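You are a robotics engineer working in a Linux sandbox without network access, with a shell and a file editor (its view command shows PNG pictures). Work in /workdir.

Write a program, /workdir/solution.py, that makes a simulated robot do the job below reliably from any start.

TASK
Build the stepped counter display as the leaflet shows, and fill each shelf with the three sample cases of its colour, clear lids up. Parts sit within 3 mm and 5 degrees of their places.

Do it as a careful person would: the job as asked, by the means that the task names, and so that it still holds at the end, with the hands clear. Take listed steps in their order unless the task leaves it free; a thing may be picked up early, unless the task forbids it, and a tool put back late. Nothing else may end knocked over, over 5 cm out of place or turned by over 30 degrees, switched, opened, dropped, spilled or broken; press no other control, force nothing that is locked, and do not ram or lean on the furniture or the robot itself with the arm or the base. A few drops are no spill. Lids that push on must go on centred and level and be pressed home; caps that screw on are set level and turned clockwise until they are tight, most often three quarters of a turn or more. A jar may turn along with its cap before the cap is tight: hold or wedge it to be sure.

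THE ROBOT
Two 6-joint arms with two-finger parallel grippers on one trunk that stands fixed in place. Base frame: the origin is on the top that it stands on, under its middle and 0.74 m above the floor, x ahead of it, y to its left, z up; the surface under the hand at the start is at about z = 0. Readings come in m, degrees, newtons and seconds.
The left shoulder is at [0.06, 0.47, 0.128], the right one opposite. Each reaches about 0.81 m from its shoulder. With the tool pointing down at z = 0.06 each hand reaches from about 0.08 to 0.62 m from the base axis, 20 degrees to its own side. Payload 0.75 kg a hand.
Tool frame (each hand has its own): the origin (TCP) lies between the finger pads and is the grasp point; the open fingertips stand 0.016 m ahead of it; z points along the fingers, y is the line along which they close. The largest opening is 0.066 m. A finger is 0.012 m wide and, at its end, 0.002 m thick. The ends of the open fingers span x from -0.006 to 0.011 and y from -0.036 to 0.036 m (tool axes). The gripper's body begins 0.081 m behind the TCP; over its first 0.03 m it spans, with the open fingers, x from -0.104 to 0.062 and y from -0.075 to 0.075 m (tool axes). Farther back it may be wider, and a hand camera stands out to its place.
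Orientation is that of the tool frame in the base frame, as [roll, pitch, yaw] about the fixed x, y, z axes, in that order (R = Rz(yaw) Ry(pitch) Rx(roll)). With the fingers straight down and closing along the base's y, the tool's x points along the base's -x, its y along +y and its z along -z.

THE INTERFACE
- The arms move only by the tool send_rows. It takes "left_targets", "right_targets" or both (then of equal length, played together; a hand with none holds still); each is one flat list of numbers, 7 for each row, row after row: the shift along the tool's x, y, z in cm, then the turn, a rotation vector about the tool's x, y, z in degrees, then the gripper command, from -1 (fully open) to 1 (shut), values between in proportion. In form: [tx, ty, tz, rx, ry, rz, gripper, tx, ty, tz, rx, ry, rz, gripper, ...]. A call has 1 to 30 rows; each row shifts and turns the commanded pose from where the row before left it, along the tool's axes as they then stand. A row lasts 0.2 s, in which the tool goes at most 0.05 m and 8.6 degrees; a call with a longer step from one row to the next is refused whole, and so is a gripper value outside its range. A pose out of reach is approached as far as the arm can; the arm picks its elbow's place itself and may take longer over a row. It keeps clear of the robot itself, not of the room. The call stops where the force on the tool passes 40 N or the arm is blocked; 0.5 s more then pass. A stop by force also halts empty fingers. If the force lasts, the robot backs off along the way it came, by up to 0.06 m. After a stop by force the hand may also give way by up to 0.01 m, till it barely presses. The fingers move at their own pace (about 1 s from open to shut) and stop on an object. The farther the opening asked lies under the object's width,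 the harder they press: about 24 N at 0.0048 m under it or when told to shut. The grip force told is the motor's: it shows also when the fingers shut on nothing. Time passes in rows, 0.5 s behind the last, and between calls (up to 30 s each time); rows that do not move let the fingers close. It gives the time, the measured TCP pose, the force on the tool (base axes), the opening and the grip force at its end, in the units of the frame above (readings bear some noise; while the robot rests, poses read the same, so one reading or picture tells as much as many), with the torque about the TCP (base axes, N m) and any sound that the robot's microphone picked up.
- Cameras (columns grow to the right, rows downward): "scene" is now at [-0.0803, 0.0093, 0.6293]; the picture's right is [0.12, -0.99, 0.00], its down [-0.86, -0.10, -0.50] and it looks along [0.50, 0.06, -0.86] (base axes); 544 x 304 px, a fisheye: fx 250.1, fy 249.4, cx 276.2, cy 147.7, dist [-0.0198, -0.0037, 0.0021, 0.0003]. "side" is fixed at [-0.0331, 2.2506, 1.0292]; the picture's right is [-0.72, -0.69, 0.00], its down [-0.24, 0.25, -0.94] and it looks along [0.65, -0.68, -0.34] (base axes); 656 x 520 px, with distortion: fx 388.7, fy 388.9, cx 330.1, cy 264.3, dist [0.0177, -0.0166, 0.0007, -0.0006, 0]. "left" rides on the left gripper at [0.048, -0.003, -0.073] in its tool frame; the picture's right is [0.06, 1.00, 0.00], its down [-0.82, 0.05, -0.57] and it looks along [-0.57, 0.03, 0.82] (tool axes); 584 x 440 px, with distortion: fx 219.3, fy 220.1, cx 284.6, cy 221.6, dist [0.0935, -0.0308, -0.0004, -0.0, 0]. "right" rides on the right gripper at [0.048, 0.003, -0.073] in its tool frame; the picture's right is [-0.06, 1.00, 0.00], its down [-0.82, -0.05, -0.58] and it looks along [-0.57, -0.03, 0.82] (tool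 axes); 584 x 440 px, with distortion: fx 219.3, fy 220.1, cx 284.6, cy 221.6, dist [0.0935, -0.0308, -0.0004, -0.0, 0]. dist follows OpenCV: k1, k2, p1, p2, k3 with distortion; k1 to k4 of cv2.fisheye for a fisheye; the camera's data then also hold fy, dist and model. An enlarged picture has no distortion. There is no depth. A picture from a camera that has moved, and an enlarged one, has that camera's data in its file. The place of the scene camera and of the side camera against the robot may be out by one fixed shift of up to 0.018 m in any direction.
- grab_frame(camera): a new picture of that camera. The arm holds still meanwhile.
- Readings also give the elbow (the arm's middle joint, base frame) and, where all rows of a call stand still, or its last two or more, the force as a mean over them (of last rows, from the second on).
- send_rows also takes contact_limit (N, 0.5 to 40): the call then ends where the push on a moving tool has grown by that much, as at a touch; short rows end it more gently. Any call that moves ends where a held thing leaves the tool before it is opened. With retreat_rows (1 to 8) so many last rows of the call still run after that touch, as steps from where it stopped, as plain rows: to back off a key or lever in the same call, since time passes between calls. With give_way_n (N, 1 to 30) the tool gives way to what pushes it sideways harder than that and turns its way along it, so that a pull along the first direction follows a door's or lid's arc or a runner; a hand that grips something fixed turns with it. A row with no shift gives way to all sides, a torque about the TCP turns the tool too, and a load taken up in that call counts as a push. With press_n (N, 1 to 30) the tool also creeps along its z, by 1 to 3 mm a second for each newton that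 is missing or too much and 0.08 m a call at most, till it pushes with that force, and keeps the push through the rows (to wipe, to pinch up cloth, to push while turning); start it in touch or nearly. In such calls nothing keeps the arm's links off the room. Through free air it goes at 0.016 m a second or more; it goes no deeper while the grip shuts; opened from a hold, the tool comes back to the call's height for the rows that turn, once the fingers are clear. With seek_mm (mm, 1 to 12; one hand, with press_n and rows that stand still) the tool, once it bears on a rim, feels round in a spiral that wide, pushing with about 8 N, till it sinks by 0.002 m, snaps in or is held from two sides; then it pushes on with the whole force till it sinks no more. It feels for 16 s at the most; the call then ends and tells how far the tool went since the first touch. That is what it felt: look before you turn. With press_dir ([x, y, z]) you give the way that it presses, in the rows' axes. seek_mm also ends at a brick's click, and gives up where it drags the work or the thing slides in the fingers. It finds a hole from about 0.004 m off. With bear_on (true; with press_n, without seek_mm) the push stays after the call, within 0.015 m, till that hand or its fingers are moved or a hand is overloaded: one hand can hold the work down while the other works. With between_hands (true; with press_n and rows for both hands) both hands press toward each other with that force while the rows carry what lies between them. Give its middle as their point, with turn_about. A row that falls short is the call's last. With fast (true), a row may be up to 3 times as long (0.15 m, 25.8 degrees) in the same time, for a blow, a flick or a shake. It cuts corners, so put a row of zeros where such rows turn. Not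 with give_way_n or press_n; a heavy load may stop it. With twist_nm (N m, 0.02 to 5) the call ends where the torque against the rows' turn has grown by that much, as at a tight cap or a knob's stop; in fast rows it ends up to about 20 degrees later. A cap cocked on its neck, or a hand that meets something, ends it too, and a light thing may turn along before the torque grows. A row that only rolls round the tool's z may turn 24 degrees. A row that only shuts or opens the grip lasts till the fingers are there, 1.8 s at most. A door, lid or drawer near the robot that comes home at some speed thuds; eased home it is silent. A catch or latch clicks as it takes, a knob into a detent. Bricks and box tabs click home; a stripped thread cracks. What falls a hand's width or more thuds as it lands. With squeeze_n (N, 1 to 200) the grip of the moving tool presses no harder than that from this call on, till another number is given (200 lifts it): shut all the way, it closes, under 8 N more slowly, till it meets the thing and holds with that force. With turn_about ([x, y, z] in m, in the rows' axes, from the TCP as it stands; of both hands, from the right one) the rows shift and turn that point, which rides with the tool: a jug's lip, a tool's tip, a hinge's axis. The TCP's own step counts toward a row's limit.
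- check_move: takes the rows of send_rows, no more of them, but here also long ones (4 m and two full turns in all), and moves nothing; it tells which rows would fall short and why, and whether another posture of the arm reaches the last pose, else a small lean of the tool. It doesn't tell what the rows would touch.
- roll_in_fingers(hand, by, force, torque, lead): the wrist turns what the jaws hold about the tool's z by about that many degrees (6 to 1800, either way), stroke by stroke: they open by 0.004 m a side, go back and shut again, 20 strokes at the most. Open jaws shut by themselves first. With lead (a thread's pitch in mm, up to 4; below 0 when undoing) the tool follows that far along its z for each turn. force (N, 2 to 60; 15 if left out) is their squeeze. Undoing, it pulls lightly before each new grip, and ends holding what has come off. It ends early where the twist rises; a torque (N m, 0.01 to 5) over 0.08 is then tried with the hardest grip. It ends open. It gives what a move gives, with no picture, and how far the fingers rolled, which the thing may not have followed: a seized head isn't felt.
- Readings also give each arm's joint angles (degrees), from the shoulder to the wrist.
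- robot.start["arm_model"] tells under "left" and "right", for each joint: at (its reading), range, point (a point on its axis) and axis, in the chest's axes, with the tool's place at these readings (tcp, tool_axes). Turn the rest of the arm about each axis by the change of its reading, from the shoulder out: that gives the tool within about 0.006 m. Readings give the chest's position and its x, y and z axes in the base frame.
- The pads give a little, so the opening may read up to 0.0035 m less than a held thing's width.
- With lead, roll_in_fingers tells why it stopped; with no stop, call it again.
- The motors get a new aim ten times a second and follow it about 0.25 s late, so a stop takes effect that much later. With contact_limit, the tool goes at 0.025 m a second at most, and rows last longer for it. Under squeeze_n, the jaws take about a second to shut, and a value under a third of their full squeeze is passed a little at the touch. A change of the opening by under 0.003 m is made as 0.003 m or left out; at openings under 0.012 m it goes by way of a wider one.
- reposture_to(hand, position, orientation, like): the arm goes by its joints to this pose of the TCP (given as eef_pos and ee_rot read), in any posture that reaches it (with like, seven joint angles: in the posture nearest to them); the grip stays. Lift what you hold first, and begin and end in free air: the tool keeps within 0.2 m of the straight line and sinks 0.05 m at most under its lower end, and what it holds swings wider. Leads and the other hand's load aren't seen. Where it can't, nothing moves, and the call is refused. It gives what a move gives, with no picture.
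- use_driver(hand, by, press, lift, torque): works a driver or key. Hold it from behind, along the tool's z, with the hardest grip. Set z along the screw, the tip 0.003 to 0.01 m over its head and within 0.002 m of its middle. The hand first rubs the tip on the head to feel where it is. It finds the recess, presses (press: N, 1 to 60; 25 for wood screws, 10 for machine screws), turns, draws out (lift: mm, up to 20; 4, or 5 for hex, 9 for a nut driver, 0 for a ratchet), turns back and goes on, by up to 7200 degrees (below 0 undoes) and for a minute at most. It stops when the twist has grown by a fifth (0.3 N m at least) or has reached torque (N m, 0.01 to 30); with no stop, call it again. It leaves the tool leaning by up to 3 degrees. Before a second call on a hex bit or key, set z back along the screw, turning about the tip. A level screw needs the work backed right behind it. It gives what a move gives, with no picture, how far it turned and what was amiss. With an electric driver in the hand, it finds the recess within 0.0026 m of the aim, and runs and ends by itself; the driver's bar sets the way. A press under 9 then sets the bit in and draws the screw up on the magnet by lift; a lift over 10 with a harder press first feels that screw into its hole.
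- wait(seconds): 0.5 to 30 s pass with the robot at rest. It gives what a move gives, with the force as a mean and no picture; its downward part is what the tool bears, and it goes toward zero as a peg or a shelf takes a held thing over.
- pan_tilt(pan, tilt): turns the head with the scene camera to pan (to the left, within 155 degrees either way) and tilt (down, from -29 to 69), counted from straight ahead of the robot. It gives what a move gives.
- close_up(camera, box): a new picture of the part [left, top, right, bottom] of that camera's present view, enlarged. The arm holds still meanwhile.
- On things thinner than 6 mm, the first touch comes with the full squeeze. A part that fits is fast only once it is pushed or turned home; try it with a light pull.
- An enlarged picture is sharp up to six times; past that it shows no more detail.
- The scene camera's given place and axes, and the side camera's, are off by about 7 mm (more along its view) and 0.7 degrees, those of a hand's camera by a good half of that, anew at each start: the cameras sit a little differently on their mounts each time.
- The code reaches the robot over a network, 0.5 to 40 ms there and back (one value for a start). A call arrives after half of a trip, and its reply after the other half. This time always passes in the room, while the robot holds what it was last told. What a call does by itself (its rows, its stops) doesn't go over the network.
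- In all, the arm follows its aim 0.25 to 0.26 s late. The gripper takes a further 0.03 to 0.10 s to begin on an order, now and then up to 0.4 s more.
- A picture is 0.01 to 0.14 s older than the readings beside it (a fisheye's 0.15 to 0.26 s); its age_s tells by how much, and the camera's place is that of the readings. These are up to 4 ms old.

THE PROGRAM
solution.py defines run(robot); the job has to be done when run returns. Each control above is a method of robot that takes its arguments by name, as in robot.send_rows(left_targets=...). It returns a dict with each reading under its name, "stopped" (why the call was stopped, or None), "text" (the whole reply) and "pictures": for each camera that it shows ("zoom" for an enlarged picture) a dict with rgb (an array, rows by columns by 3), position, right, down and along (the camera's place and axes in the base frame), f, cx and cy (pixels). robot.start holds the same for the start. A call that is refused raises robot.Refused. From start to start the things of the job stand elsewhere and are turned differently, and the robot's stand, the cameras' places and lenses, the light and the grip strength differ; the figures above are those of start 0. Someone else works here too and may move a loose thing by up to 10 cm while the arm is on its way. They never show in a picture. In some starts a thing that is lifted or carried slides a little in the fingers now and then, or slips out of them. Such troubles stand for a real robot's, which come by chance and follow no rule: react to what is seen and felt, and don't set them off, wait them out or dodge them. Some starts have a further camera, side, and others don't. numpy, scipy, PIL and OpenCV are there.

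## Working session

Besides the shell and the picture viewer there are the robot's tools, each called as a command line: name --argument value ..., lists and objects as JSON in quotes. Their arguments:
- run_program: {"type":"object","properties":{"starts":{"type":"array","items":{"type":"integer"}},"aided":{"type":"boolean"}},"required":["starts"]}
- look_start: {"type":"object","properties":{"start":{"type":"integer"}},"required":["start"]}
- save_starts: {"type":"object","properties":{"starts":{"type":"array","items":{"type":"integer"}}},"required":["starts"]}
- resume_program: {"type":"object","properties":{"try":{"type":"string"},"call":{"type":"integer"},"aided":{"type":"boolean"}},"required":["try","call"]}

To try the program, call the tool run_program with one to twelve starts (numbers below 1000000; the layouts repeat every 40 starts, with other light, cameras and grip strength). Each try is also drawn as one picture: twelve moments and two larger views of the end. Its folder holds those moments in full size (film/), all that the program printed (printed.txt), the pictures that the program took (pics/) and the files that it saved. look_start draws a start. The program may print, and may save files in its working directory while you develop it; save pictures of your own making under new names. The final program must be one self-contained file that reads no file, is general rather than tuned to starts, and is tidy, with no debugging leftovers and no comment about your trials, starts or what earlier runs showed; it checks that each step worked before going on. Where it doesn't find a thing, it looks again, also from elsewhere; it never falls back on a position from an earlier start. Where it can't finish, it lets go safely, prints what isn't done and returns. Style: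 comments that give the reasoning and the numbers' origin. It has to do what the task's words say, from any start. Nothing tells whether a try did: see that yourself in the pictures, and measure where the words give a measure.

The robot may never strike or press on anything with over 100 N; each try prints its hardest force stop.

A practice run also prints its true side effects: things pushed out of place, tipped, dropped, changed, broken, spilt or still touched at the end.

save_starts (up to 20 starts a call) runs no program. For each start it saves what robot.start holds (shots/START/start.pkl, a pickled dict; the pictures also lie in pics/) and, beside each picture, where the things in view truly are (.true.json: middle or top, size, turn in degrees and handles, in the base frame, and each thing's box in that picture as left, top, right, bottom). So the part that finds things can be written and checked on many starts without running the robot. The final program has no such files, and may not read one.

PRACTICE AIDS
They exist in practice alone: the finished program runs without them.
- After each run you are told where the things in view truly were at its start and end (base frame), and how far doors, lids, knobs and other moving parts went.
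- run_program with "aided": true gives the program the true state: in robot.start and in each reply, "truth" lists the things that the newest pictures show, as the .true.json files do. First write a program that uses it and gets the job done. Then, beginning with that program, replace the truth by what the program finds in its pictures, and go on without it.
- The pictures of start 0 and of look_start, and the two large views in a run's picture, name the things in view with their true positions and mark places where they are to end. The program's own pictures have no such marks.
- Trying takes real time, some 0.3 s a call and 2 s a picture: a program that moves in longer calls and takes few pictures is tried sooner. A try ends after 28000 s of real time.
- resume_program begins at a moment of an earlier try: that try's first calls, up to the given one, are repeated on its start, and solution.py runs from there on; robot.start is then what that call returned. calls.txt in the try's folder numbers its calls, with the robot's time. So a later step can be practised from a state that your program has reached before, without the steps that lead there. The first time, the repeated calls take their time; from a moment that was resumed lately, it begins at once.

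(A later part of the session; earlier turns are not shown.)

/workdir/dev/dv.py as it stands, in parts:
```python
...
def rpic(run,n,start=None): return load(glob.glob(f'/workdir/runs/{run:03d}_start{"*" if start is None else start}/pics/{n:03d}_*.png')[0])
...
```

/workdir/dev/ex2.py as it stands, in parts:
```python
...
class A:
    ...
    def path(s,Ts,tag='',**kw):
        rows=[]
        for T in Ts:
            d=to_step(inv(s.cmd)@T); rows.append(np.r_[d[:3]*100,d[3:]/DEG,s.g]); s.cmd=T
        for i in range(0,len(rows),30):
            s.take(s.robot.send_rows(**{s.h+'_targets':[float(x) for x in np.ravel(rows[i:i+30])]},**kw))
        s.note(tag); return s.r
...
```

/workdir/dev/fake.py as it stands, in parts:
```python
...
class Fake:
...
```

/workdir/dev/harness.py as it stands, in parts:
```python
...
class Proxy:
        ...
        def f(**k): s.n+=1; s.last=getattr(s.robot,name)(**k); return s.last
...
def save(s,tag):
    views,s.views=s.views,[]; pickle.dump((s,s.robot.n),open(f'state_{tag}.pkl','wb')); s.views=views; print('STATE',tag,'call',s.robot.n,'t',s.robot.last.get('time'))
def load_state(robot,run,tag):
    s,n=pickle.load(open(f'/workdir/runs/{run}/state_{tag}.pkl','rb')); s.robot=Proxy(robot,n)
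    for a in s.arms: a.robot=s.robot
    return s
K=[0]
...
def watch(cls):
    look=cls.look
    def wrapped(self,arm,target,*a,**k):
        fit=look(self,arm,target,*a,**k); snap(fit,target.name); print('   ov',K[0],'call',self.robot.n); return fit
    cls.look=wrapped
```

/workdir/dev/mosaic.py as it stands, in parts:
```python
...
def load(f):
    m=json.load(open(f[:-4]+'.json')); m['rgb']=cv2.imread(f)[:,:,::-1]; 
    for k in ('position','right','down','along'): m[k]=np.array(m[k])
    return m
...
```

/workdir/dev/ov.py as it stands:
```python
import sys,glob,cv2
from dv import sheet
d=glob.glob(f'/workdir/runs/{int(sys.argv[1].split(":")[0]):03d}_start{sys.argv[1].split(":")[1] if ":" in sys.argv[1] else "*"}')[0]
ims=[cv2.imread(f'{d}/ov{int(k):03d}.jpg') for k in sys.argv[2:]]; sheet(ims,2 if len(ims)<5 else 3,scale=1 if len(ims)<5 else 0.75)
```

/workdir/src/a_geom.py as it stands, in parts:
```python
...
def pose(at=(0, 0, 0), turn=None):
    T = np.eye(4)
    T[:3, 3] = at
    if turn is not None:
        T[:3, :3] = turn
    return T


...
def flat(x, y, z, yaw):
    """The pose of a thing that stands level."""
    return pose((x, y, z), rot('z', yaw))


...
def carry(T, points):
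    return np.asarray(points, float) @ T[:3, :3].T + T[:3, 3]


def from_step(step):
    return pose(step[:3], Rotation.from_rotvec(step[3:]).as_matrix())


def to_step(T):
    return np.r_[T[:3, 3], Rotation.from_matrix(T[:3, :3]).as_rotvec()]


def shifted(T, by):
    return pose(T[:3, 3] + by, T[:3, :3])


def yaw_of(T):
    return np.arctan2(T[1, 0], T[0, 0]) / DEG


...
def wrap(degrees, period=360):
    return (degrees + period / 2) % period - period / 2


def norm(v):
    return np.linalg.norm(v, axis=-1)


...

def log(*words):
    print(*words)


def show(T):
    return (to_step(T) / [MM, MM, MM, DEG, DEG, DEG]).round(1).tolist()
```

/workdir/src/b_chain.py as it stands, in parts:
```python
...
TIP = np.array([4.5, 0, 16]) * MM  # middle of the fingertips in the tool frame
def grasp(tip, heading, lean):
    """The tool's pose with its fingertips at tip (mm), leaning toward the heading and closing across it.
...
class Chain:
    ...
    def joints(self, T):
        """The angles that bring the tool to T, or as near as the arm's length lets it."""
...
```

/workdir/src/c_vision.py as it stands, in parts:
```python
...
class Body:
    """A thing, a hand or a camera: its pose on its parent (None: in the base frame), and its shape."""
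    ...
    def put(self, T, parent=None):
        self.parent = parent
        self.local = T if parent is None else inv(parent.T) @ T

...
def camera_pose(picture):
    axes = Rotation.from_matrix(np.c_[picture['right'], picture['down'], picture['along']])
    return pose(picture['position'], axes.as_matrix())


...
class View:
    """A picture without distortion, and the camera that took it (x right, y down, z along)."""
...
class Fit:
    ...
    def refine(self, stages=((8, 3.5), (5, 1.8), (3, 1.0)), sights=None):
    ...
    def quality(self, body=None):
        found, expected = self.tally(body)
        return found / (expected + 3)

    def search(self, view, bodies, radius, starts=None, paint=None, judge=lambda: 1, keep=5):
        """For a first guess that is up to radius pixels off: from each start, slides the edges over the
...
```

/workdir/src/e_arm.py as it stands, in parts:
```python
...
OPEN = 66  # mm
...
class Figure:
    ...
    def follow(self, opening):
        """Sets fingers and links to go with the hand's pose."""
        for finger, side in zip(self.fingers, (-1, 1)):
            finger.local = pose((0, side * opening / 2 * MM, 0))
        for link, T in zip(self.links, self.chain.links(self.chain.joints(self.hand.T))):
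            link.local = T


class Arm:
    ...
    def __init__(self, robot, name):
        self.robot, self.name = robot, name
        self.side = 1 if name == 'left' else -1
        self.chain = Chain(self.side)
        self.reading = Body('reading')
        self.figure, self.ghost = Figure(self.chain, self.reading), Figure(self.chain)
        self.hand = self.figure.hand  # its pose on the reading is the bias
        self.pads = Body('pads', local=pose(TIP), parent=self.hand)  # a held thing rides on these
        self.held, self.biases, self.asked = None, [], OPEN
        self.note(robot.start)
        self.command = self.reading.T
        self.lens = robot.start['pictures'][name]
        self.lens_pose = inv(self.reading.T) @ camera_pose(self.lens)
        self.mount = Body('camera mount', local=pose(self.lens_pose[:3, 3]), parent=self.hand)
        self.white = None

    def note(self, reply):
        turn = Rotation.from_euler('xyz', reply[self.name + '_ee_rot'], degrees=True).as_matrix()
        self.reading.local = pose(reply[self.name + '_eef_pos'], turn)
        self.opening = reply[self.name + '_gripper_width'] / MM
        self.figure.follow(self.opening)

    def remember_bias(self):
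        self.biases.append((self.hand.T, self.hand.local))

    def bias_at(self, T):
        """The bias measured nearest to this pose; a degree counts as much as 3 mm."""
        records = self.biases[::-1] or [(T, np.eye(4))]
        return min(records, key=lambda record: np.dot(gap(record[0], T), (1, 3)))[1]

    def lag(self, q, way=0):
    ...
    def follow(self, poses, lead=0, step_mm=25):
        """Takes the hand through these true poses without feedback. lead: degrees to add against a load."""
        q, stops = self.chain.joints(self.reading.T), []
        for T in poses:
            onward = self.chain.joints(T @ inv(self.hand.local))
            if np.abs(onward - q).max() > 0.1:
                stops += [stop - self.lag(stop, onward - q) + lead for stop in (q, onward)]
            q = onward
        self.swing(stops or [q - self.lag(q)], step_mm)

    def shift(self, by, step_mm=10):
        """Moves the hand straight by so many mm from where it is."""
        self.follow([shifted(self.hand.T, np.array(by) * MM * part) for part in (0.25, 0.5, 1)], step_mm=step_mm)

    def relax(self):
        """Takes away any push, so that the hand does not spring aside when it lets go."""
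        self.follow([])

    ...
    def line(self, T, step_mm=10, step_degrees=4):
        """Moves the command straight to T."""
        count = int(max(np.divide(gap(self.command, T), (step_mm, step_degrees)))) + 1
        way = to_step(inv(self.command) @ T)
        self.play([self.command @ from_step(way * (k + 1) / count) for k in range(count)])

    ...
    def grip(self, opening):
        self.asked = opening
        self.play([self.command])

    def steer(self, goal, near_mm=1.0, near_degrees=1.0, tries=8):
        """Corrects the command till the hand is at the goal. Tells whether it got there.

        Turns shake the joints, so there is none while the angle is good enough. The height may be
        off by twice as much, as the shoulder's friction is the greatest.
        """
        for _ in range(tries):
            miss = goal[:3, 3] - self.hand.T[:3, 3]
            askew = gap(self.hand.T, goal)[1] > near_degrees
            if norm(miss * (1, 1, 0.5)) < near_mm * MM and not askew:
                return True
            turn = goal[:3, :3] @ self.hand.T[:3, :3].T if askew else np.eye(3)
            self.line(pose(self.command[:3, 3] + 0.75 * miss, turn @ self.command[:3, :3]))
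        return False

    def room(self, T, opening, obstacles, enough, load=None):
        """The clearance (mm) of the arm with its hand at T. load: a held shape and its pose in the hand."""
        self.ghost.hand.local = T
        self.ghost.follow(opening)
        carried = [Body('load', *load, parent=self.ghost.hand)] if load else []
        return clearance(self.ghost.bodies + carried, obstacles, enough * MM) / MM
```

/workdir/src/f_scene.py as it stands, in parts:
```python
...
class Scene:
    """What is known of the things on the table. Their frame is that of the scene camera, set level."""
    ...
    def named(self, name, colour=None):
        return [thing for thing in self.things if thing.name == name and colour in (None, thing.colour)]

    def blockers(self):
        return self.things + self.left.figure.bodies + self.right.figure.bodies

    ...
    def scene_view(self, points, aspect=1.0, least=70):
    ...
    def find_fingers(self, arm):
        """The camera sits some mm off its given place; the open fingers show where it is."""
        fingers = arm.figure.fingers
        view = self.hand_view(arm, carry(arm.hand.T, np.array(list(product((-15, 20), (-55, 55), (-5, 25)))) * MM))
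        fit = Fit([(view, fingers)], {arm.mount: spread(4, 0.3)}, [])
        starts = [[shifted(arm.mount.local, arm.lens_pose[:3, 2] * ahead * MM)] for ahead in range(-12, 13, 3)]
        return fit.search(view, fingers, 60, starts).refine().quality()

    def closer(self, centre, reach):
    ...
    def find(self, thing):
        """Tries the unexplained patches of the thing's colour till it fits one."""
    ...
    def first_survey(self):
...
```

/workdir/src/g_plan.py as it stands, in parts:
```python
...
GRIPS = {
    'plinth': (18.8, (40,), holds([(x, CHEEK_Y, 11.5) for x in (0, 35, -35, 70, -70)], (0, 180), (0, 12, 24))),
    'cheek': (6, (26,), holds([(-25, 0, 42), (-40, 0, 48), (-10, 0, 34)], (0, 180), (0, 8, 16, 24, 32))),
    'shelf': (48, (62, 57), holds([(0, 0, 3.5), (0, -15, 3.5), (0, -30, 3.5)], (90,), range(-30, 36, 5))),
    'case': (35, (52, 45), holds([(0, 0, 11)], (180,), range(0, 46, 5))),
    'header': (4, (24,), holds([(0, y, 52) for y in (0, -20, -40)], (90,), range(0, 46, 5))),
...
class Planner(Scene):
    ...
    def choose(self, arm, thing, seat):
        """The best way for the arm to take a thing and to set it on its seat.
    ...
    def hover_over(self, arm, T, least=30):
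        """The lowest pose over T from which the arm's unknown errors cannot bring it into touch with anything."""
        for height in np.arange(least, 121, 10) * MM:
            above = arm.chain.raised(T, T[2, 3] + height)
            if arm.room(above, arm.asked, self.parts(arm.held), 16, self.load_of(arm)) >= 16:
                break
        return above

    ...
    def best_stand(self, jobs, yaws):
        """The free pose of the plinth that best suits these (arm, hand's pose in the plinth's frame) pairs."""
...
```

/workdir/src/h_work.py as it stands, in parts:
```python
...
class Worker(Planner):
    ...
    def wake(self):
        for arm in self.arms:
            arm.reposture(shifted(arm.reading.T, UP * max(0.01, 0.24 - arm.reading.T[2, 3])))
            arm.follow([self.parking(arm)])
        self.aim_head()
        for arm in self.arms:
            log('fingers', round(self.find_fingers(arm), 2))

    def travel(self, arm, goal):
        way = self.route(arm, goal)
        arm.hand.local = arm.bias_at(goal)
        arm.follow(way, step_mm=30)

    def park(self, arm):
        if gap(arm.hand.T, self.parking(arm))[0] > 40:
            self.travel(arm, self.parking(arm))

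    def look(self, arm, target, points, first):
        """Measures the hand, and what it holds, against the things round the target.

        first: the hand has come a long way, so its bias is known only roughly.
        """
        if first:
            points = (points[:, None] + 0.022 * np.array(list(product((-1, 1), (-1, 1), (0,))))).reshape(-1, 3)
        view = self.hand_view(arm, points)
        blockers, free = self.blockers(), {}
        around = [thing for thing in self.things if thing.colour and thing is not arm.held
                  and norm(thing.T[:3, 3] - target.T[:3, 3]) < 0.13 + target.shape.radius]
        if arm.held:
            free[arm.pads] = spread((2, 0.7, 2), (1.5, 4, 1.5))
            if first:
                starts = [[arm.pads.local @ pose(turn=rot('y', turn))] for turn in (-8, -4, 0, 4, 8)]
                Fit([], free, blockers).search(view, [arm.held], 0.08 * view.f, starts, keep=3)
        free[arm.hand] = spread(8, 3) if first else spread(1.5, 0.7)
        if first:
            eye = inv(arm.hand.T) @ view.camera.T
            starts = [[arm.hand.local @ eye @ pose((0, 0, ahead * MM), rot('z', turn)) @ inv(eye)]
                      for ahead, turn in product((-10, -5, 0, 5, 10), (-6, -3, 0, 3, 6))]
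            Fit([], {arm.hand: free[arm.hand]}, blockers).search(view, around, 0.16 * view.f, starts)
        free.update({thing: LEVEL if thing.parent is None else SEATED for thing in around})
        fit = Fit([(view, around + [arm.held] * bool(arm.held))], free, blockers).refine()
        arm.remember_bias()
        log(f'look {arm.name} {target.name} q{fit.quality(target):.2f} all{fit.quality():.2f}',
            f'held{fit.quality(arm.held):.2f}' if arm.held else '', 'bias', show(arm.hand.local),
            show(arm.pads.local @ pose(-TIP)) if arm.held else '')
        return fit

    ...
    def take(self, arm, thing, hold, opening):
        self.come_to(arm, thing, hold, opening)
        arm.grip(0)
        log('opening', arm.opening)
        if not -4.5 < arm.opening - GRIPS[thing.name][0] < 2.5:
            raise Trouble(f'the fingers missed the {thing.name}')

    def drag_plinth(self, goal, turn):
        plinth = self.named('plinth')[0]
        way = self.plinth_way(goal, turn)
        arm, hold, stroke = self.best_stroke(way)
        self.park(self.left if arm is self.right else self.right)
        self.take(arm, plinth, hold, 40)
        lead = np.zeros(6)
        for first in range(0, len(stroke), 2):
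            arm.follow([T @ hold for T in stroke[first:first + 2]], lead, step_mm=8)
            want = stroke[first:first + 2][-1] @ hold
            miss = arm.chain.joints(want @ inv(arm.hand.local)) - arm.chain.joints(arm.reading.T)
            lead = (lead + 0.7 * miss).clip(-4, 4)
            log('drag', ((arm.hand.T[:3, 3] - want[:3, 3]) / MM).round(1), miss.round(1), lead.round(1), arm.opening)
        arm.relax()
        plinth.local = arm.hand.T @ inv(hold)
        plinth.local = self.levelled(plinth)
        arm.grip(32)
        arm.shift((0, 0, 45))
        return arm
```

View /workdir/dev/v/t.png

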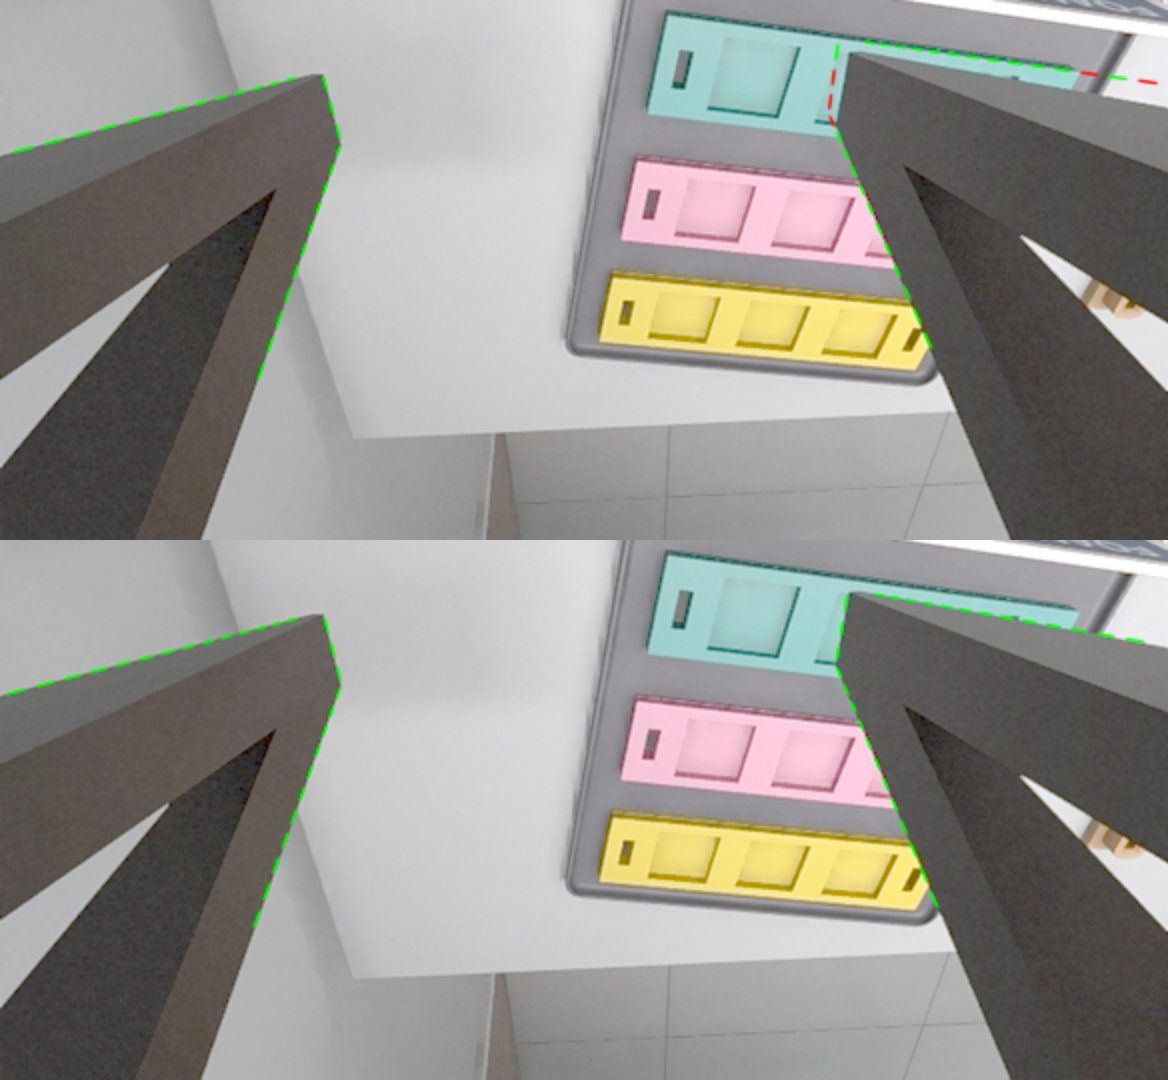

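```bash
cd /workdir && python3 - <<'E'
import re
p='src/f_scene.py'; t=open(p).read()
t=t.replace("""        starts = [[shifted(arm.mount.local, arm.lens_pose[:3, 2] * ahead * MM)] for ahead in range(-12, 13, 3)]
        return fit.search(view, fingers, 60, starts).refine().quality()
""","""        starts = [[pose(arm.lens_pose[:3, 3] + arm.lens_pose[:3, 2] * ahead * MM, rot('z', turn))]
                  for ahead, turn in product(range(-12, 13, 2), (-0.7, 0, 0.7))]
        return fit.search(view, fingers, 60, starts, keep=30).refine().quality()
""")
open(p,'w').write(t)
E
cd dev && cat > t19.py <<'E'
from fake import *
from f_scene import *
import time
o=[]
for n in list(range(20))+[40,41]:
    s=Scene(Fake(n))
    for a in s.arms:
        t=time.time(); q=s.find_fingers(a); o.append([n,q,time.time()-t,*((a.mount.local[:3,3]-a.lens_pose[:3,3])/MM),*(to_step(a.mount.local)[3:]/DEG)])
o=np.array(o); print(o[np.argsort(o[:,1])[:8]]); print(o.mean(0),o.std(0),np.abs(o).max(0),sep='\n')
s=pickle.load(open('../runs/023_start1/state_survey.pkl','rb'))[0]
for arm,n in ((s.left,11),(s.right,13)):
    m=rpic(23,n); arm.mount.local=pose(arm.lens_pose[:3,3])
    s.hand_view=lambda arm,p:View(m,Body('camera', local=pose(turn=(inv(arm.reading.T) @ camera_pose(m))[:3, :3]), parent=arm.mount),arm.white)
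    print(s.find_fingers(arm),show(arm.mount.local))
E
python3 t19.py
```

```text
[[17.    0.64  0.43 -3.91 -0.18  5.49  0.05  0.02  0.1 ]
 [11.    0.65  0.48 -1.94  1.02  0.56  0.12 -0.03 -0.06]
 [14.    0.65  0.48  0.06 -3.43  7.92  0.18 -0.03 -0.58]
 [ 3.    0.69  0.51 -1.37  0.59  5.8   0.21  0.09 -0.18]
 [ 2.    0.7   0.47 -0.55 -1.3   2.75 -0.04  0.04 -0.72]
 [15.    0.7   0.45 -4.81 -0.36  4.02 -0.05 -0.13  0.1 ]
 [10.    0.71  0.49  0.57 -0.93  6.93  0.19 -0.01 -0.07]
 [19.    0.71  0.4  -0.7   0.78  1.69 -0.07  0.07  0.2 ]]
[12.32  0.77  0.47  0.27  1.07 -0.54 -0.02 -0.02  0.01]
[10.47  0.06  0.03  3.93  2.45  4.82  0.12  0.07  0.33]
[41.    0.9   0.54  9.9   7.29 10.05  0.21  0.19  0.96]
0.8937310635039899 [49.4, 2.7, -72.6, -0.1, -0.2, -0.2]
0.9043757933382669 [43.7, 1.4, -75.4, 0.1, -0.3, -1.0]
```

```bash
cd /workdir && sed -i 's/{arm.mount: spread(4, 0.3)}/{arm.mount: spread(4.5, 0.45)}/' src/f_scene.py && python3 - <<'E'
p='/workdir/src/a_geom.py'; t=open(p).read()
t=t.replace("""def log(*words):
    print(*words)
""","""def log(*words):
    with open('log.txt', 'a') as file:
        print(*words, file=file)
""")
open(p,'w').write(t)
p='/workdir/dev/harness.py'; t=open(p).read()
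t=t.replace("print('STATE',tag,'call',s.robot.n,'t',s.robot.last.get('time'))","log('STATE',tag,'call',s.robot.n)")
t=t.replace("print('   ov',K[0],'call',self.robot.n)","log('   ov',K[0],'call',self.robot.n)")
open(p,'w').write(t)
E
cat > solution.py <<'E'
import sys; sys.path.insert(0,'/workdir/dev')
from harness import *
from h_work import *
watch(Worker)
def seat(k): return pose((0,k*.088,.008))
def run(robot):
    s=Worker(Proxy(robot)); s.wake(); s.first_survey(); save(s,'survey')
    P=s.named('plinth')[0]
    m,G=s.best_stand([(s.left,seat(k)@grasp((-25,0,42),0,16)) for k in(-1,1)],range(-90,-19,10))
    log(m,show(G))
    arm=s.drag_plinth(G,wrap(yaw_of(G)-yaw_of(P.T),180)); log(show(P.T))
    s.look(arm,P,carry(P.T,P.shape.corners),True)
    s.park(arm); s.views=[s.scene_view(np.array(list(product((0.12, 0.74), (-0.55, 0.55), (0,)))), 0.6)]; s.find(P); save(s,'dragged')
E
```

```text
(no output)
```

run_program --starts '[1]'

```text
start 1: the program crashed; ended at 38 s after 22 calls; force stops 0; side effects: none; picture: runs/024_start1/film.png
truly, at the start (base frame, m): display plinth middle [0.498, -0.008, 0.011], turned 84.0 degrees; stepped cheek middle [0.48, 0.187, 0.055], turned 90.0 degrees; stepped cheek middle [0.48, 0.235, 0.055], turned 90.0 degrees; display shelf middle [0.508, -0.296, 0.009], turned 80.0 degrees; sample case middle [0.48, 0.345, 0.013], turned 83.0 degrees; sample case middle [0.555, 0.285, 0.013], turned 83.0 degrees; sample case middle [0.384, 0.284, 0.013], turned -45.0 degrees; display shelf middle [0.435, -0.283, 0.009], turned 80.0 degrees; sample case middle [0.563, 0.419, 0.013], turned -130.0 degrees; sample case middle [0.31, 0.346, 0.009], turned 131.0 degrees; sample case middle [0.48, 0.285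, 0.013], turned 98.0 degrees; display shelf middle [0.581, -0.31, 0.009], turned 80.0 degrees; sample case middle [0.405, 0.345, 0.013], turned 98.0 degrees; sample case middle [0.423, 0.418, 0.013], turned -31.0 degrees; sample case middle [0.555, 0.345, 0.013], turned 88.0 degrees; header sign middle [0.374, -0.272, 0.042], turned 80.0 degrees
truly, at the end (base frame, m): display plinth middle [0.498, -0.008, 0.011], turned 84.0 degrees; stepped cheek middle [0.48, 0.187, 0.055], turned 90.0 degrees; stepped cheek middle [0.48, 0.235, 0.055], turned 90.0 degrees; display shelf middle [0.508, -0.296, 0.009], turned 80.0 degrees; sample case middle [0.48, 0.345, 0.013], turned 83.0 degrees; sample case middle [0.555, 0.285, 0.013], turned 83.0 degrees; sample case middle [0.384, 0.284, 0.013], turned -45.0 degrees; display shelf middle [0.435, -0.283, 0.009], turned 80.0 degrees; sample case middle [0.563, 0.419, 0.013], turned -130.0 degrees; sample case middle [0.31, 0.346, 0.009], turned 131.0 degrees; sample case middle [0.48, 0.285, 0.013], turned 98.0 degrees; display shelf middle [0.581, -0.31, 0.009], turned 80.0 degrees; sample case middle [0.405, 0.345, 0.013], turned 98.0 degrees; sample case middle [0.423, 0.418, 0.013], turned -31.0 degrees; sample case middle [0.555, 0.345, 0.013], turned 88.0 degrees; header sign middle [0.374, -0.272, 0.042], turned 80.0 degrees
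Traceback (most recent call last):
  File "solution.py", line 11, in run
    arm=s.drag_plinth(G,wrap(yaw_of(G)-yaw_of(P.T),180)); log(show(P.T))
  File "/workdir/src/h_work.py", line 85, in drag_plinth
    self.take(arm, plinth, hold, 40)
    ~~~~~~~~~^^^^^^^^^^^^^^^^^^^^^^^
  File "/workdir/src/h_work.py", line 74, in take
    self.come_to(arm, thing, hold, opening)
    ~~~~~~~~~~~~^^^^^^^^^^^^^^^^^^^^^^^^^^^
  File "/workdir/src/h_work.py", line 64, in come_to
    raise Trouble(f'the {thing.name} is not where it was')
e_arm.Trouble: the plinth is not where it was
```

```bash
cd /workdir && grep -v ^find runs/024_start1/log.txt; cd dev; python3 ov.py 24 1
```

```text
fingers 0.9
fingers 0.91
head [ 0.   -0.   -1.36 -0.27 -0.23  0.  ]
easel [273.8  56.   -0.2] -4.3 0.7
tray [482.5 316.2   1.3] 0.1 0.86
tray [ 489.4 -281.3    1.8] 169.9 0.75
STATE survey call 18
0.727747362429018 [430.0, 20.0, 0.0, 0.0, 0.0, -60.0]
look right plinth q0.00 all0.00  bias [0.0, 0.0, 0.0, 0.0, 0.0, 0.0] 
   ov 0 call 22[ WARN:0@0.308] global loadsave.cpp:275 findDecoder imread_('/workdir/runs/024_start1/ov001.jpg'): can't open/read file: check file path/integrity
Traceback (most recent call last):
  File "/workdir/dev/ov.py", line 4, in <module>
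    ims=[cv2.imread(f'{d}/ov{int(k):03d}.jpg') for k in sys.argv[2:]]; sheet(ims,2 if len(ims)<5 else 3,scale=1 if len(ims)<5 else 0.75)
                                                                       ~~~~~^^^^^^^^^^^^^^^^^^^^^^^^^^^^^^^^^^^^^^^^^^^^^^^^^^^^^^^^^^^^
  File "/workdir/dev/dv.py", line 18, in sheet
    H=max(i.shape[0] for i in ims);W=max(i.shape[1] for i in ims); rows=(len(ims)+cols-1)//cols
  File "/workdir/dev/dv.py", line 18, in <genexpr>
    H=max(i.shape[0] for i in ims);W=max(i.shape[1] for i in ims); rows=(len(ims)+cols-1)//cols
          ^^^^^^^
AttributeError: 'NoneType' object has no attribute 'shape'
```

View /workdir/dev/v/t.png

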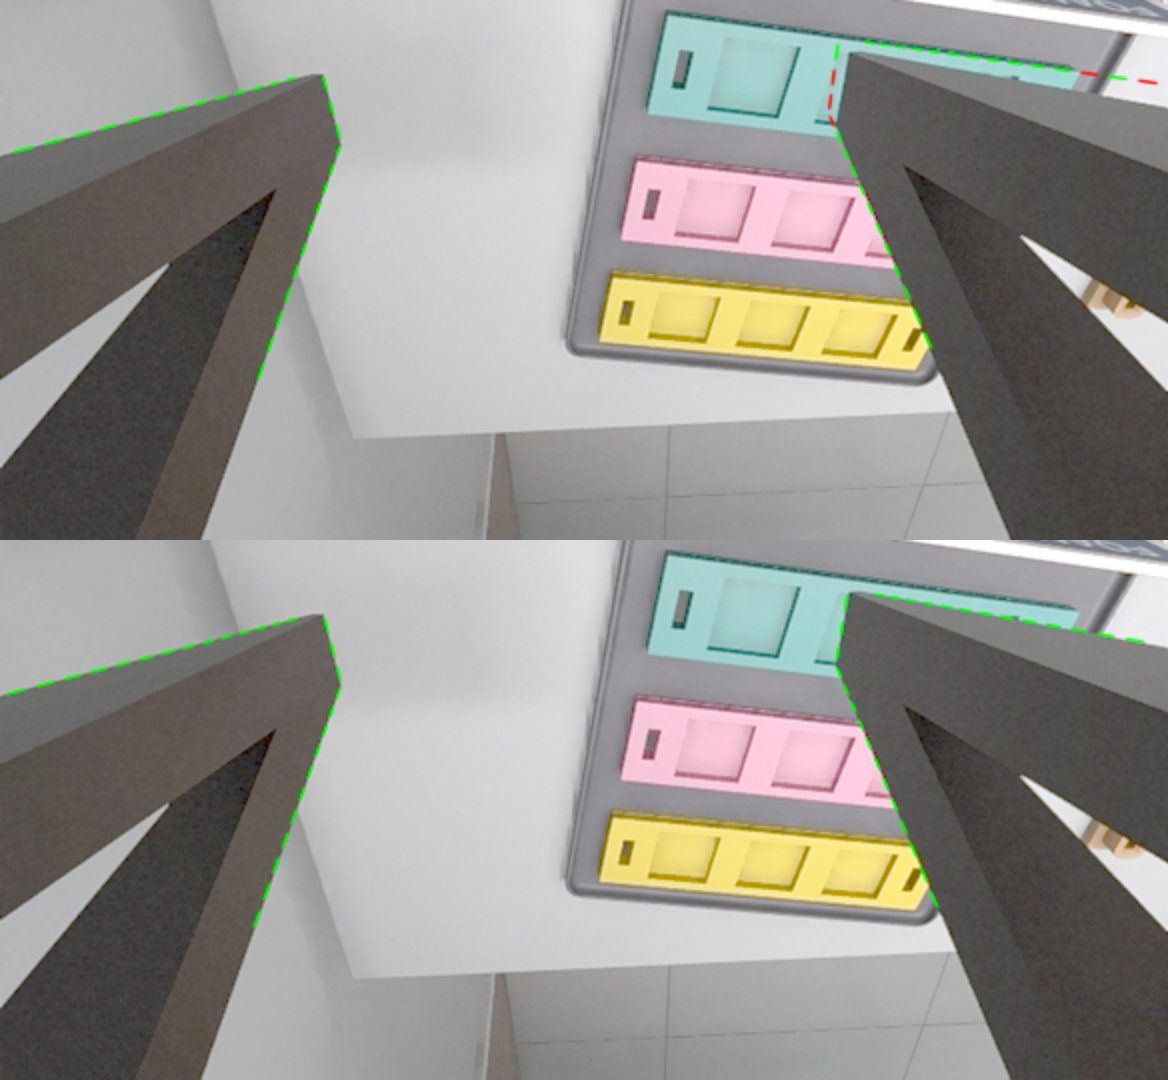

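```bash
cd /workdir && python3 - <<'E'
p='/workdir/src/h_work.py'; t=open(p).read()
t=t.replace("blockers, free = self.blockers(), {}","blockers, free = [body for body in self.blockers() if body is not arm.hand], {}")
open(p,'w').write(t)
E
cat >> dev/harness.py <<'E'
import traceback
def guarded(f):
    def run(robot):
        try: f(robot)
        except Exception: print(traceback.format_exc()[-900:])
    return run
E
cat > solution.py <<'E'
import sys; sys.path.insert(0,'/workdir/dev')
from harness import *
from h_work import *
watch(Worker)
def seat(k): return pose((0,k*.088,.008))
@guarded
def run(robot):
    s=load_state(robot,'024_start1','survey')
    P=s.named('plinth')[0]
    m,G=s.best_stand([(s.left,seat(k)@grasp((-25,0,42),0,16)) for k in(-1,1)],range(-90,-19,10))
    log(m,show(G))
    arm=s.drag_plinth(G,wrap(yaw_of(G)-yaw_of(P.T),180)); log(show(P.T))
    s.look(arm,P,carry(P.T,P.shape.corners),True)
    s.park(arm); s.views=[s.scene_view(np.array(list(product((0.12, 0.74), (-0.55, 0.55), (0,)))), 0.6)]; s.find(P); save(s,'dragged')
E
```

```text
(no output)
```

resume_program --try "runs/024_start1" --call 18

```text
start 1: the program ran to its end; ended at 66 s after 28 calls; force stops 0; side effects: none; picture: runs/025_start1/film.png
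truly, at the start (base frame, m): display plinth middle [0.498, -0.008, 0.011], turned 84.0 degrees; stepped cheek middle [0.48, 0.187, 0.055], turned 90.0 degrees; stepped cheek middle [0.48, 0.235, 0.055], turned 90.0 degrees; display shelf middle [0.508, -0.296, 0.009], turned 80.0 degrees; sample case middle [0.48, 0.345, 0.013], turned 83.0 degrees; sample case middle [0.555, 0.285, 0.013], turned 83.0 degrees; sample case middle [0.384, 0.284, 0.013], turned -45.0 degrees; display shelf middle [0.435, -0.283, 0.009], turned 80.0 degrees; sample case middle [0.563, 0.419, 0.013], turned -130.0 degrees; sample case middle [0.31, 0.346, 0.009], turned 131.0 degrees; sample case middle [0.48, 0.285, 0.013], turned 98.0 degrees; display shelf middle [0.581, -0.31, 0.009], turned 80.0 degrees; sample case middle [0.405, 0.345, 0.013], turned 98.0 degrees; sample case middle [0.423, 0.418, 0.013], turned -31.0 degrees; sample case middle [0.555, 0.345, 0.013], turned 88.0 degrees; header sign middle [0.374, -0.272, 0.042], turned 80.0 degrees
truly, at the end (base frame, m): display plinth middle [0.416, 0.02, 0.011], turned 30.0 degrees; stepped cheek middle [0.48, 0.187, 0.055], turned 90.0 degrees; stepped cheek middle [0.48, 0.235, 0.055], turned 90.0 degrees; display shelf middle [0.508, -0.296, 0.009], turned 80.0 degrees; sample case middle [0.48, 0.345, 0.013], turned 83.0 degrees; sample case middle [0.555, 0.285, 0.013], turned 83.0 degrees; sample case middle [0.384, 0.284, 0.013], turned -45.0 degrees; display shelf middle [0.435, -0.283, 0.009], turned 80.0 degrees; sample case middle [0.563, 0.419, 0.013], turned -130.0 degrees; sample case middle [0.31, 0.346, 0.009], turned 131.0 degrees; sample case middle [0.48, 0.285, 0.013], turned 98.0 degrees; display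 shelf middle [0.581, -0.31, 0.009], turned 80.0 degrees; sample case middle [0.405, 0.345, 0.013], turned 98.0 degrees; sample case middle [0.423, 0.418, 0.013], turned -31.0 degrees; sample case middle [0.555, 0.345, 0.013], turned 88.0 degrees; header sign middle [0.374, -0.272, 0.042], turned 80.0 degrees
```

```bash
cd /workdir && ls runs | tail -2; cat runs/025*/log.txt
```

```text
024_start1
025_start1
0.727747362429018 [430.0, 20.0, 0.0, 0.0, 0.0, -60.0]
look right plinth q0.82 all0.82  bias [3.3, -11.2, 1.0, 0.0, -1.1, -0.2] 
   ov 1 call 22
look right plinth q0.90 all0.90  bias [3.2, -10.9, 1.1, 0.6, -0.9, -0.2] 
   ov 2 call 28
at plinth [0.6, -0.6, -1.9, 1.9, 1.0, 0.0]
opening 18.1
drag [ 3.1 -1.5  0.7] [ 0.3  0.2 -0.2  0.2  0.5  0.7] [ 0.2  0.1 -0.1  0.1  0.3  0.5] 18.1
drag [0.9 0.4 0.7] [ 0.1  0.   0.1 -0.1  0.1  0.8] [ 0.3  0.1 -0.1  0.1  0.4  1. ] 18.1
drag [-0.3  0.6  0.9] [-0.   0.1  0.  -0.  -0.   0.4] [ 0.2  0.2 -0.1  0.   0.4  1.3] 18.1
[429.3, 21.3, 0.0, 0.0, 0.0, 120.5]
look right plinth q0.83 all0.83  bias [5.2, -11.5, 1.1, -1.0, -1.4, 0.1] 
   ov 3 call 43
find plinth wood [421.7  30.5  -0.7] 121 q0.80 c1.00
STATE dragged call 46
```

```bash
cd /workdir && python3 - <<'E'
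p='/workdir/src/e_arm.py'; t=open(p).read()
t=t.replace("""        self.hand = self.figure.hand  # its pose on the reading is the bias
""","""        self.hand = self.figure.hand
""")
t=t.replace("""        self.held, self.biases, self.asked = None, [], OPEN
""","""        self.held, self.asked = None, OPEN
        self.bias, self.biases = np.eye(4), []  # a shift and a turn about the TCP, both in base axes
""")
t=t.replace("""        self.opening = reply[self.name + '_gripper_width'] / MM
        self.figure.follow(self.opening)

    def remember_bias(self):
        self.biases.append((self.hand.T, self.hand.local))

    def bias_at(self, T):
        \"\"\"The bias measured nearest to this pose; a degree counts as much as 3 mm.\"\"\"
        records = self.biases[::-1] or [(T, np.eye(4))]
        return min(records, key=lambda record: np.dot(gap(record[0], T), (1, 3)))[1]
""","""        self.hand.put(pose(self.reading.T[:3, 3] + self.bias[:3, 3], self.bias[:3, :3] @ turn), self.reading)
        self.opening = reply[self.name + '_gripper_width'] / MM
        self.figure.follow(self.opening)

    def remember_bias(self):
        true, read = self.hand.T, self.reading.T
        self.bias = pose(true[:3, 3] - read[:3, 3], true[:3, :3] @ read[:3, :3].T)
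        self.biases.append((true, self.bias))

    def recall_bias(self, T):
        \"\"\"Takes the bias that was measured nearest to this pose; a degree counts as much as 2 mm.\"\"\"
        if self.biases:
            self.bias = min(self.biases[::-1], key=lambda record: np.dot(gap(record[0], T), (1, 2)))[1]

    def joints_for(self, T):
        \"\"\"What the joints read when the hand is truly at T.\"\"\"
        return self.chain.joints(pose(T[:3, 3] - self.bias[:3, 3], self.bias[:3, :3].T @ T[:3, :3]))
""")
t=t.replace("onward = self.chain.joints(T @ inv(self.hand.local))","onward = self.joints_for(T)")
a=t.index("    def steer("); b=t.index("    def room(")
t=t[:a]+'''    def correct(self, body, goal, down=None, near_degrees=0.6):
        """One correction of the command toward the goal for a body that rides on the hand.

        down: mm to go down by, whatever the goal's height. Turns shake the joints, so there is
        none while the angle is good enough.
        """
        at = body.T[:3, 3]
        by = 0.75 * (goal[:3, 3] - at)
        if down is not None:
            by[2] = -down * MM
        askew = gap(body.T, goal)[1] > near_degrees
        turn = Rotation.from_matrix(goal[:3, :3] @ body.T[:3, :3].T) ** (0.85 * askew)
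        lever = self.hand.T[:3, 3] - at
        self.line(pose(self.command[:3, 3] + by + turn.apply(lever) - lever, turn.as_matrix() @ self.command[:3, :3]))

    def steer(self, goal, near_mm=1.0, near_degrees=1.0, tries=8, body=None):
        """Corrects till the hand, or a body on it, is at the goal, and tells whether it got there.

        The height may be off by twice as much, as the shoulder's friction is the greatest.
        """
        body = body or self.hand
        for _ in range(tries):
            log('  steer', show(inv(goal) @ body.T))
            if norm((goal[:3, 3] - body.T[:3, 3]) * (1, 1, 0.5)) < near_mm * MM and gap(body.T, goal)[1] < near_degrees:
                return True
            self.correct(body, goal, near_degrees=near_degrees)
        return False

'''+t[b:]
open(p,'w').write(t)
p='/workdir/src/h_work.py'; t=open(p).read()
t=t.replace("arm.hand.local = arm.bias_at(goal)","arm.recall_bias(goal)")
t=t.replace("arm.chain.joints(want @ inv(arm.hand.local))","arm.joints_for(want)")
t=t.replace("'bias', show(arm.hand.local),","'bias', show(arm.bias),")
t+='''
    def fetch(self, arm, thing, hold, opening):
        self.take(arm, thing, hold, opening)
        # The pads have centred the thing and set it square to them; along them it stays as it stood.
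        seen = to_step(inv(thing.T @ hold) @ arm.hand.T) * (1, 0, 1, 0, 1, 0)
        arm.pads.local = pose(TIP)
        thing.put(arm.hand.T @ inv(hold @ from_step(seen)), arm.pads)
        arm.held = thing
        arm.shift((0, 0, 35), step_mm=6)
        log('lifted', arm.opening, show(thing.T))

    def lower(self, arm, seat):
        part, stalled = arm.held, 0
        for _ in range(16):
            height = (part.T[2, 3] - seat[2, 3]) / MM
            log('  lower', show(inv(seat) @ part.T), round(stalled, 1))
            if stalled > 7:
                break
            down = np.clip(height / 3, 2, 4)
            arm.correct(part, seat, down, 90)
            stalled = max(0, stalled + down - (height - (part.T[2, 3] - seat[2, 3]) / MM) - 0.3)

    def bring(self, arm, base, seat, depth):
        part = arm.held
        self.travel(arm, self.hover_over(arm, base.T @ seat @ inv(part.T) @ arm.hand.T))
        points = carry(base.T @ seat, part.shape.corners)
        self.look(arm, base, points, True)
        arm.steer(shifted(base.T @ seat, UP * (depth + 12) * MM), 1.2, 0.5, body=part)
        self.look(arm, base, points, False)
        arm.steer(shifted(base.T @ seat, UP * (depth + 8) * MM), 1.0, 0.5, body=part)
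        self.lower(arm, base.T @ seat)
        self.look(arm, base, points, False)
        log('seated?', show(inv(base.T @ seat) @ part.T))

    def let_go(self, arm, base):
        part = arm.held
        arm.relax()
        arm.grip(GRIPS[part.name][0] + 12)
        part.put(part.T, base)
        arm.held = None
        arm.shift((0, 0, 25))
'''
open(p,'w').write(t)
E
cat > solution.py <<'E'
import sys; sys.path.insert(0,'/workdir/dev')
from harness import *
from h_work import *
watch(Worker)
def seat(k): return pose((0,k*.088,.008))
@guarded
def run(robot):
    s=load_state(robot,'025_start1','dragged')
    for a in s.arms: a.bias=np.eye(4); a.biases=[]
    P=s.named('plinth')[0]; P.local=flat(*P.T[:2,3],0,-60+wrap(yaw_of(P.T)+60,180))
    ch=sorted(s.named('cheek'),key=lambda b:b.T[1,3])
    for c,k in zip(ch,(-1,1)):
        m,hold,op,T=s.choose(s.left,c,P.T@seat(k)); log(m,show(hold),op)
        s.fetch(s.left,c,hold,op); save(s,f'cheek{k}')
        s.bring(s.left,P,seat(k),13)
        s.let_go(s.left,P); c.local=seat(k)
        s.look(s.left,c,carry(c.T,c.shape.corners),False); log(show(c.local))
    s.park(s.left); save(s,'cheeks')
E
```

```text
(no output)
```

resume_program --try "runs/025_start1" --call 46

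```text
start 1: the program ran to its end; ended at 160 s after 93 calls; force stops 0; side effects: none; picture: runs/026_start1/film.png
truly, at the start (base frame, m): display plinth middle [0.498, -0.008, 0.011], turned 84.0 degrees; stepped cheek middle [0.48, 0.187, 0.055], turned 90.0 degrees; stepped cheek middle [0.48, 0.235, 0.055], turned 90.0 degrees; display shelf middle [0.508, -0.296, 0.009], turned 80.0 degrees; sample case middle [0.48, 0.345, 0.013], turned 83.0 degrees; sample case middle [0.555, 0.285, 0.013], turned 83.0 degrees; sample case middle [0.384, 0.284, 0.013], turned -45.0 degrees; display shelf middle [0.435, -0.283, 0.009], turned 80.0 degrees; sample case middle [0.563, 0.419, 0.013], turned -130.0 degrees; sample case middle [0.31, 0.346, 0.009], turned 131.0 degrees; sample case middle [0.48, 0.285, 0.013], turned 98.0 degrees; display shelf middle [0.581, -0.31, 0.009], turned 80.0 degrees; sample case middle [0.405, 0.345, 0.013], turned 98.0 degrees; sample case middle [0.423, 0.418, 0.013], turned -31.0 degrees; sample case middle [0.555, 0.345, 0.013], turned 88.0 degrees; header sign middle [0.374, -0.272, 0.042], turned 80.0 degrees
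truly, at the end (base frame, m): display plinth middle [0.415, 0.02, 0.011], turned 31.0 degrees; stepped cheek middle [0.34, -0.025, 0.06], turned 31.0 degrees; stepped cheek middle [0.491, 0.065, 0.06], turned 31.0 degrees; display shelf middle [0.508, -0.296, 0.009], turned 80.0 degrees; sample case middle [0.48, 0.345, 0.013], turned 83.0 degrees; sample case middle [0.555, 0.285, 0.013], turned 83.0 degrees; sample case middle [0.384, 0.284, 0.013], turned -45.0 degrees; display shelf middle [0.435, -0.283, 0.009], turned 80.0 degrees; sample case middle [0.563, 0.419, 0.013], turned -130.0 degrees; sample case middle [0.31, 0.346, 0.009], turned 131.0 degrees; sample case middle [0.48, 0.285, 0.013], turned 98.0 degrees; display shelf middle [0.581, -0.31, 0.009], turned 80.0 degrees; sample case middle [0.405, 0.345, 0.013], turned 98.0 degrees; sample case middle [0.423, 0.418, 0.013], turned -31.0 degrees; sample case middle [0.555, 0.345, 0.013], turned 88.0 degrees; header sign middle [0.374, -0.272, 0.042], turned 80.0 degrees
```

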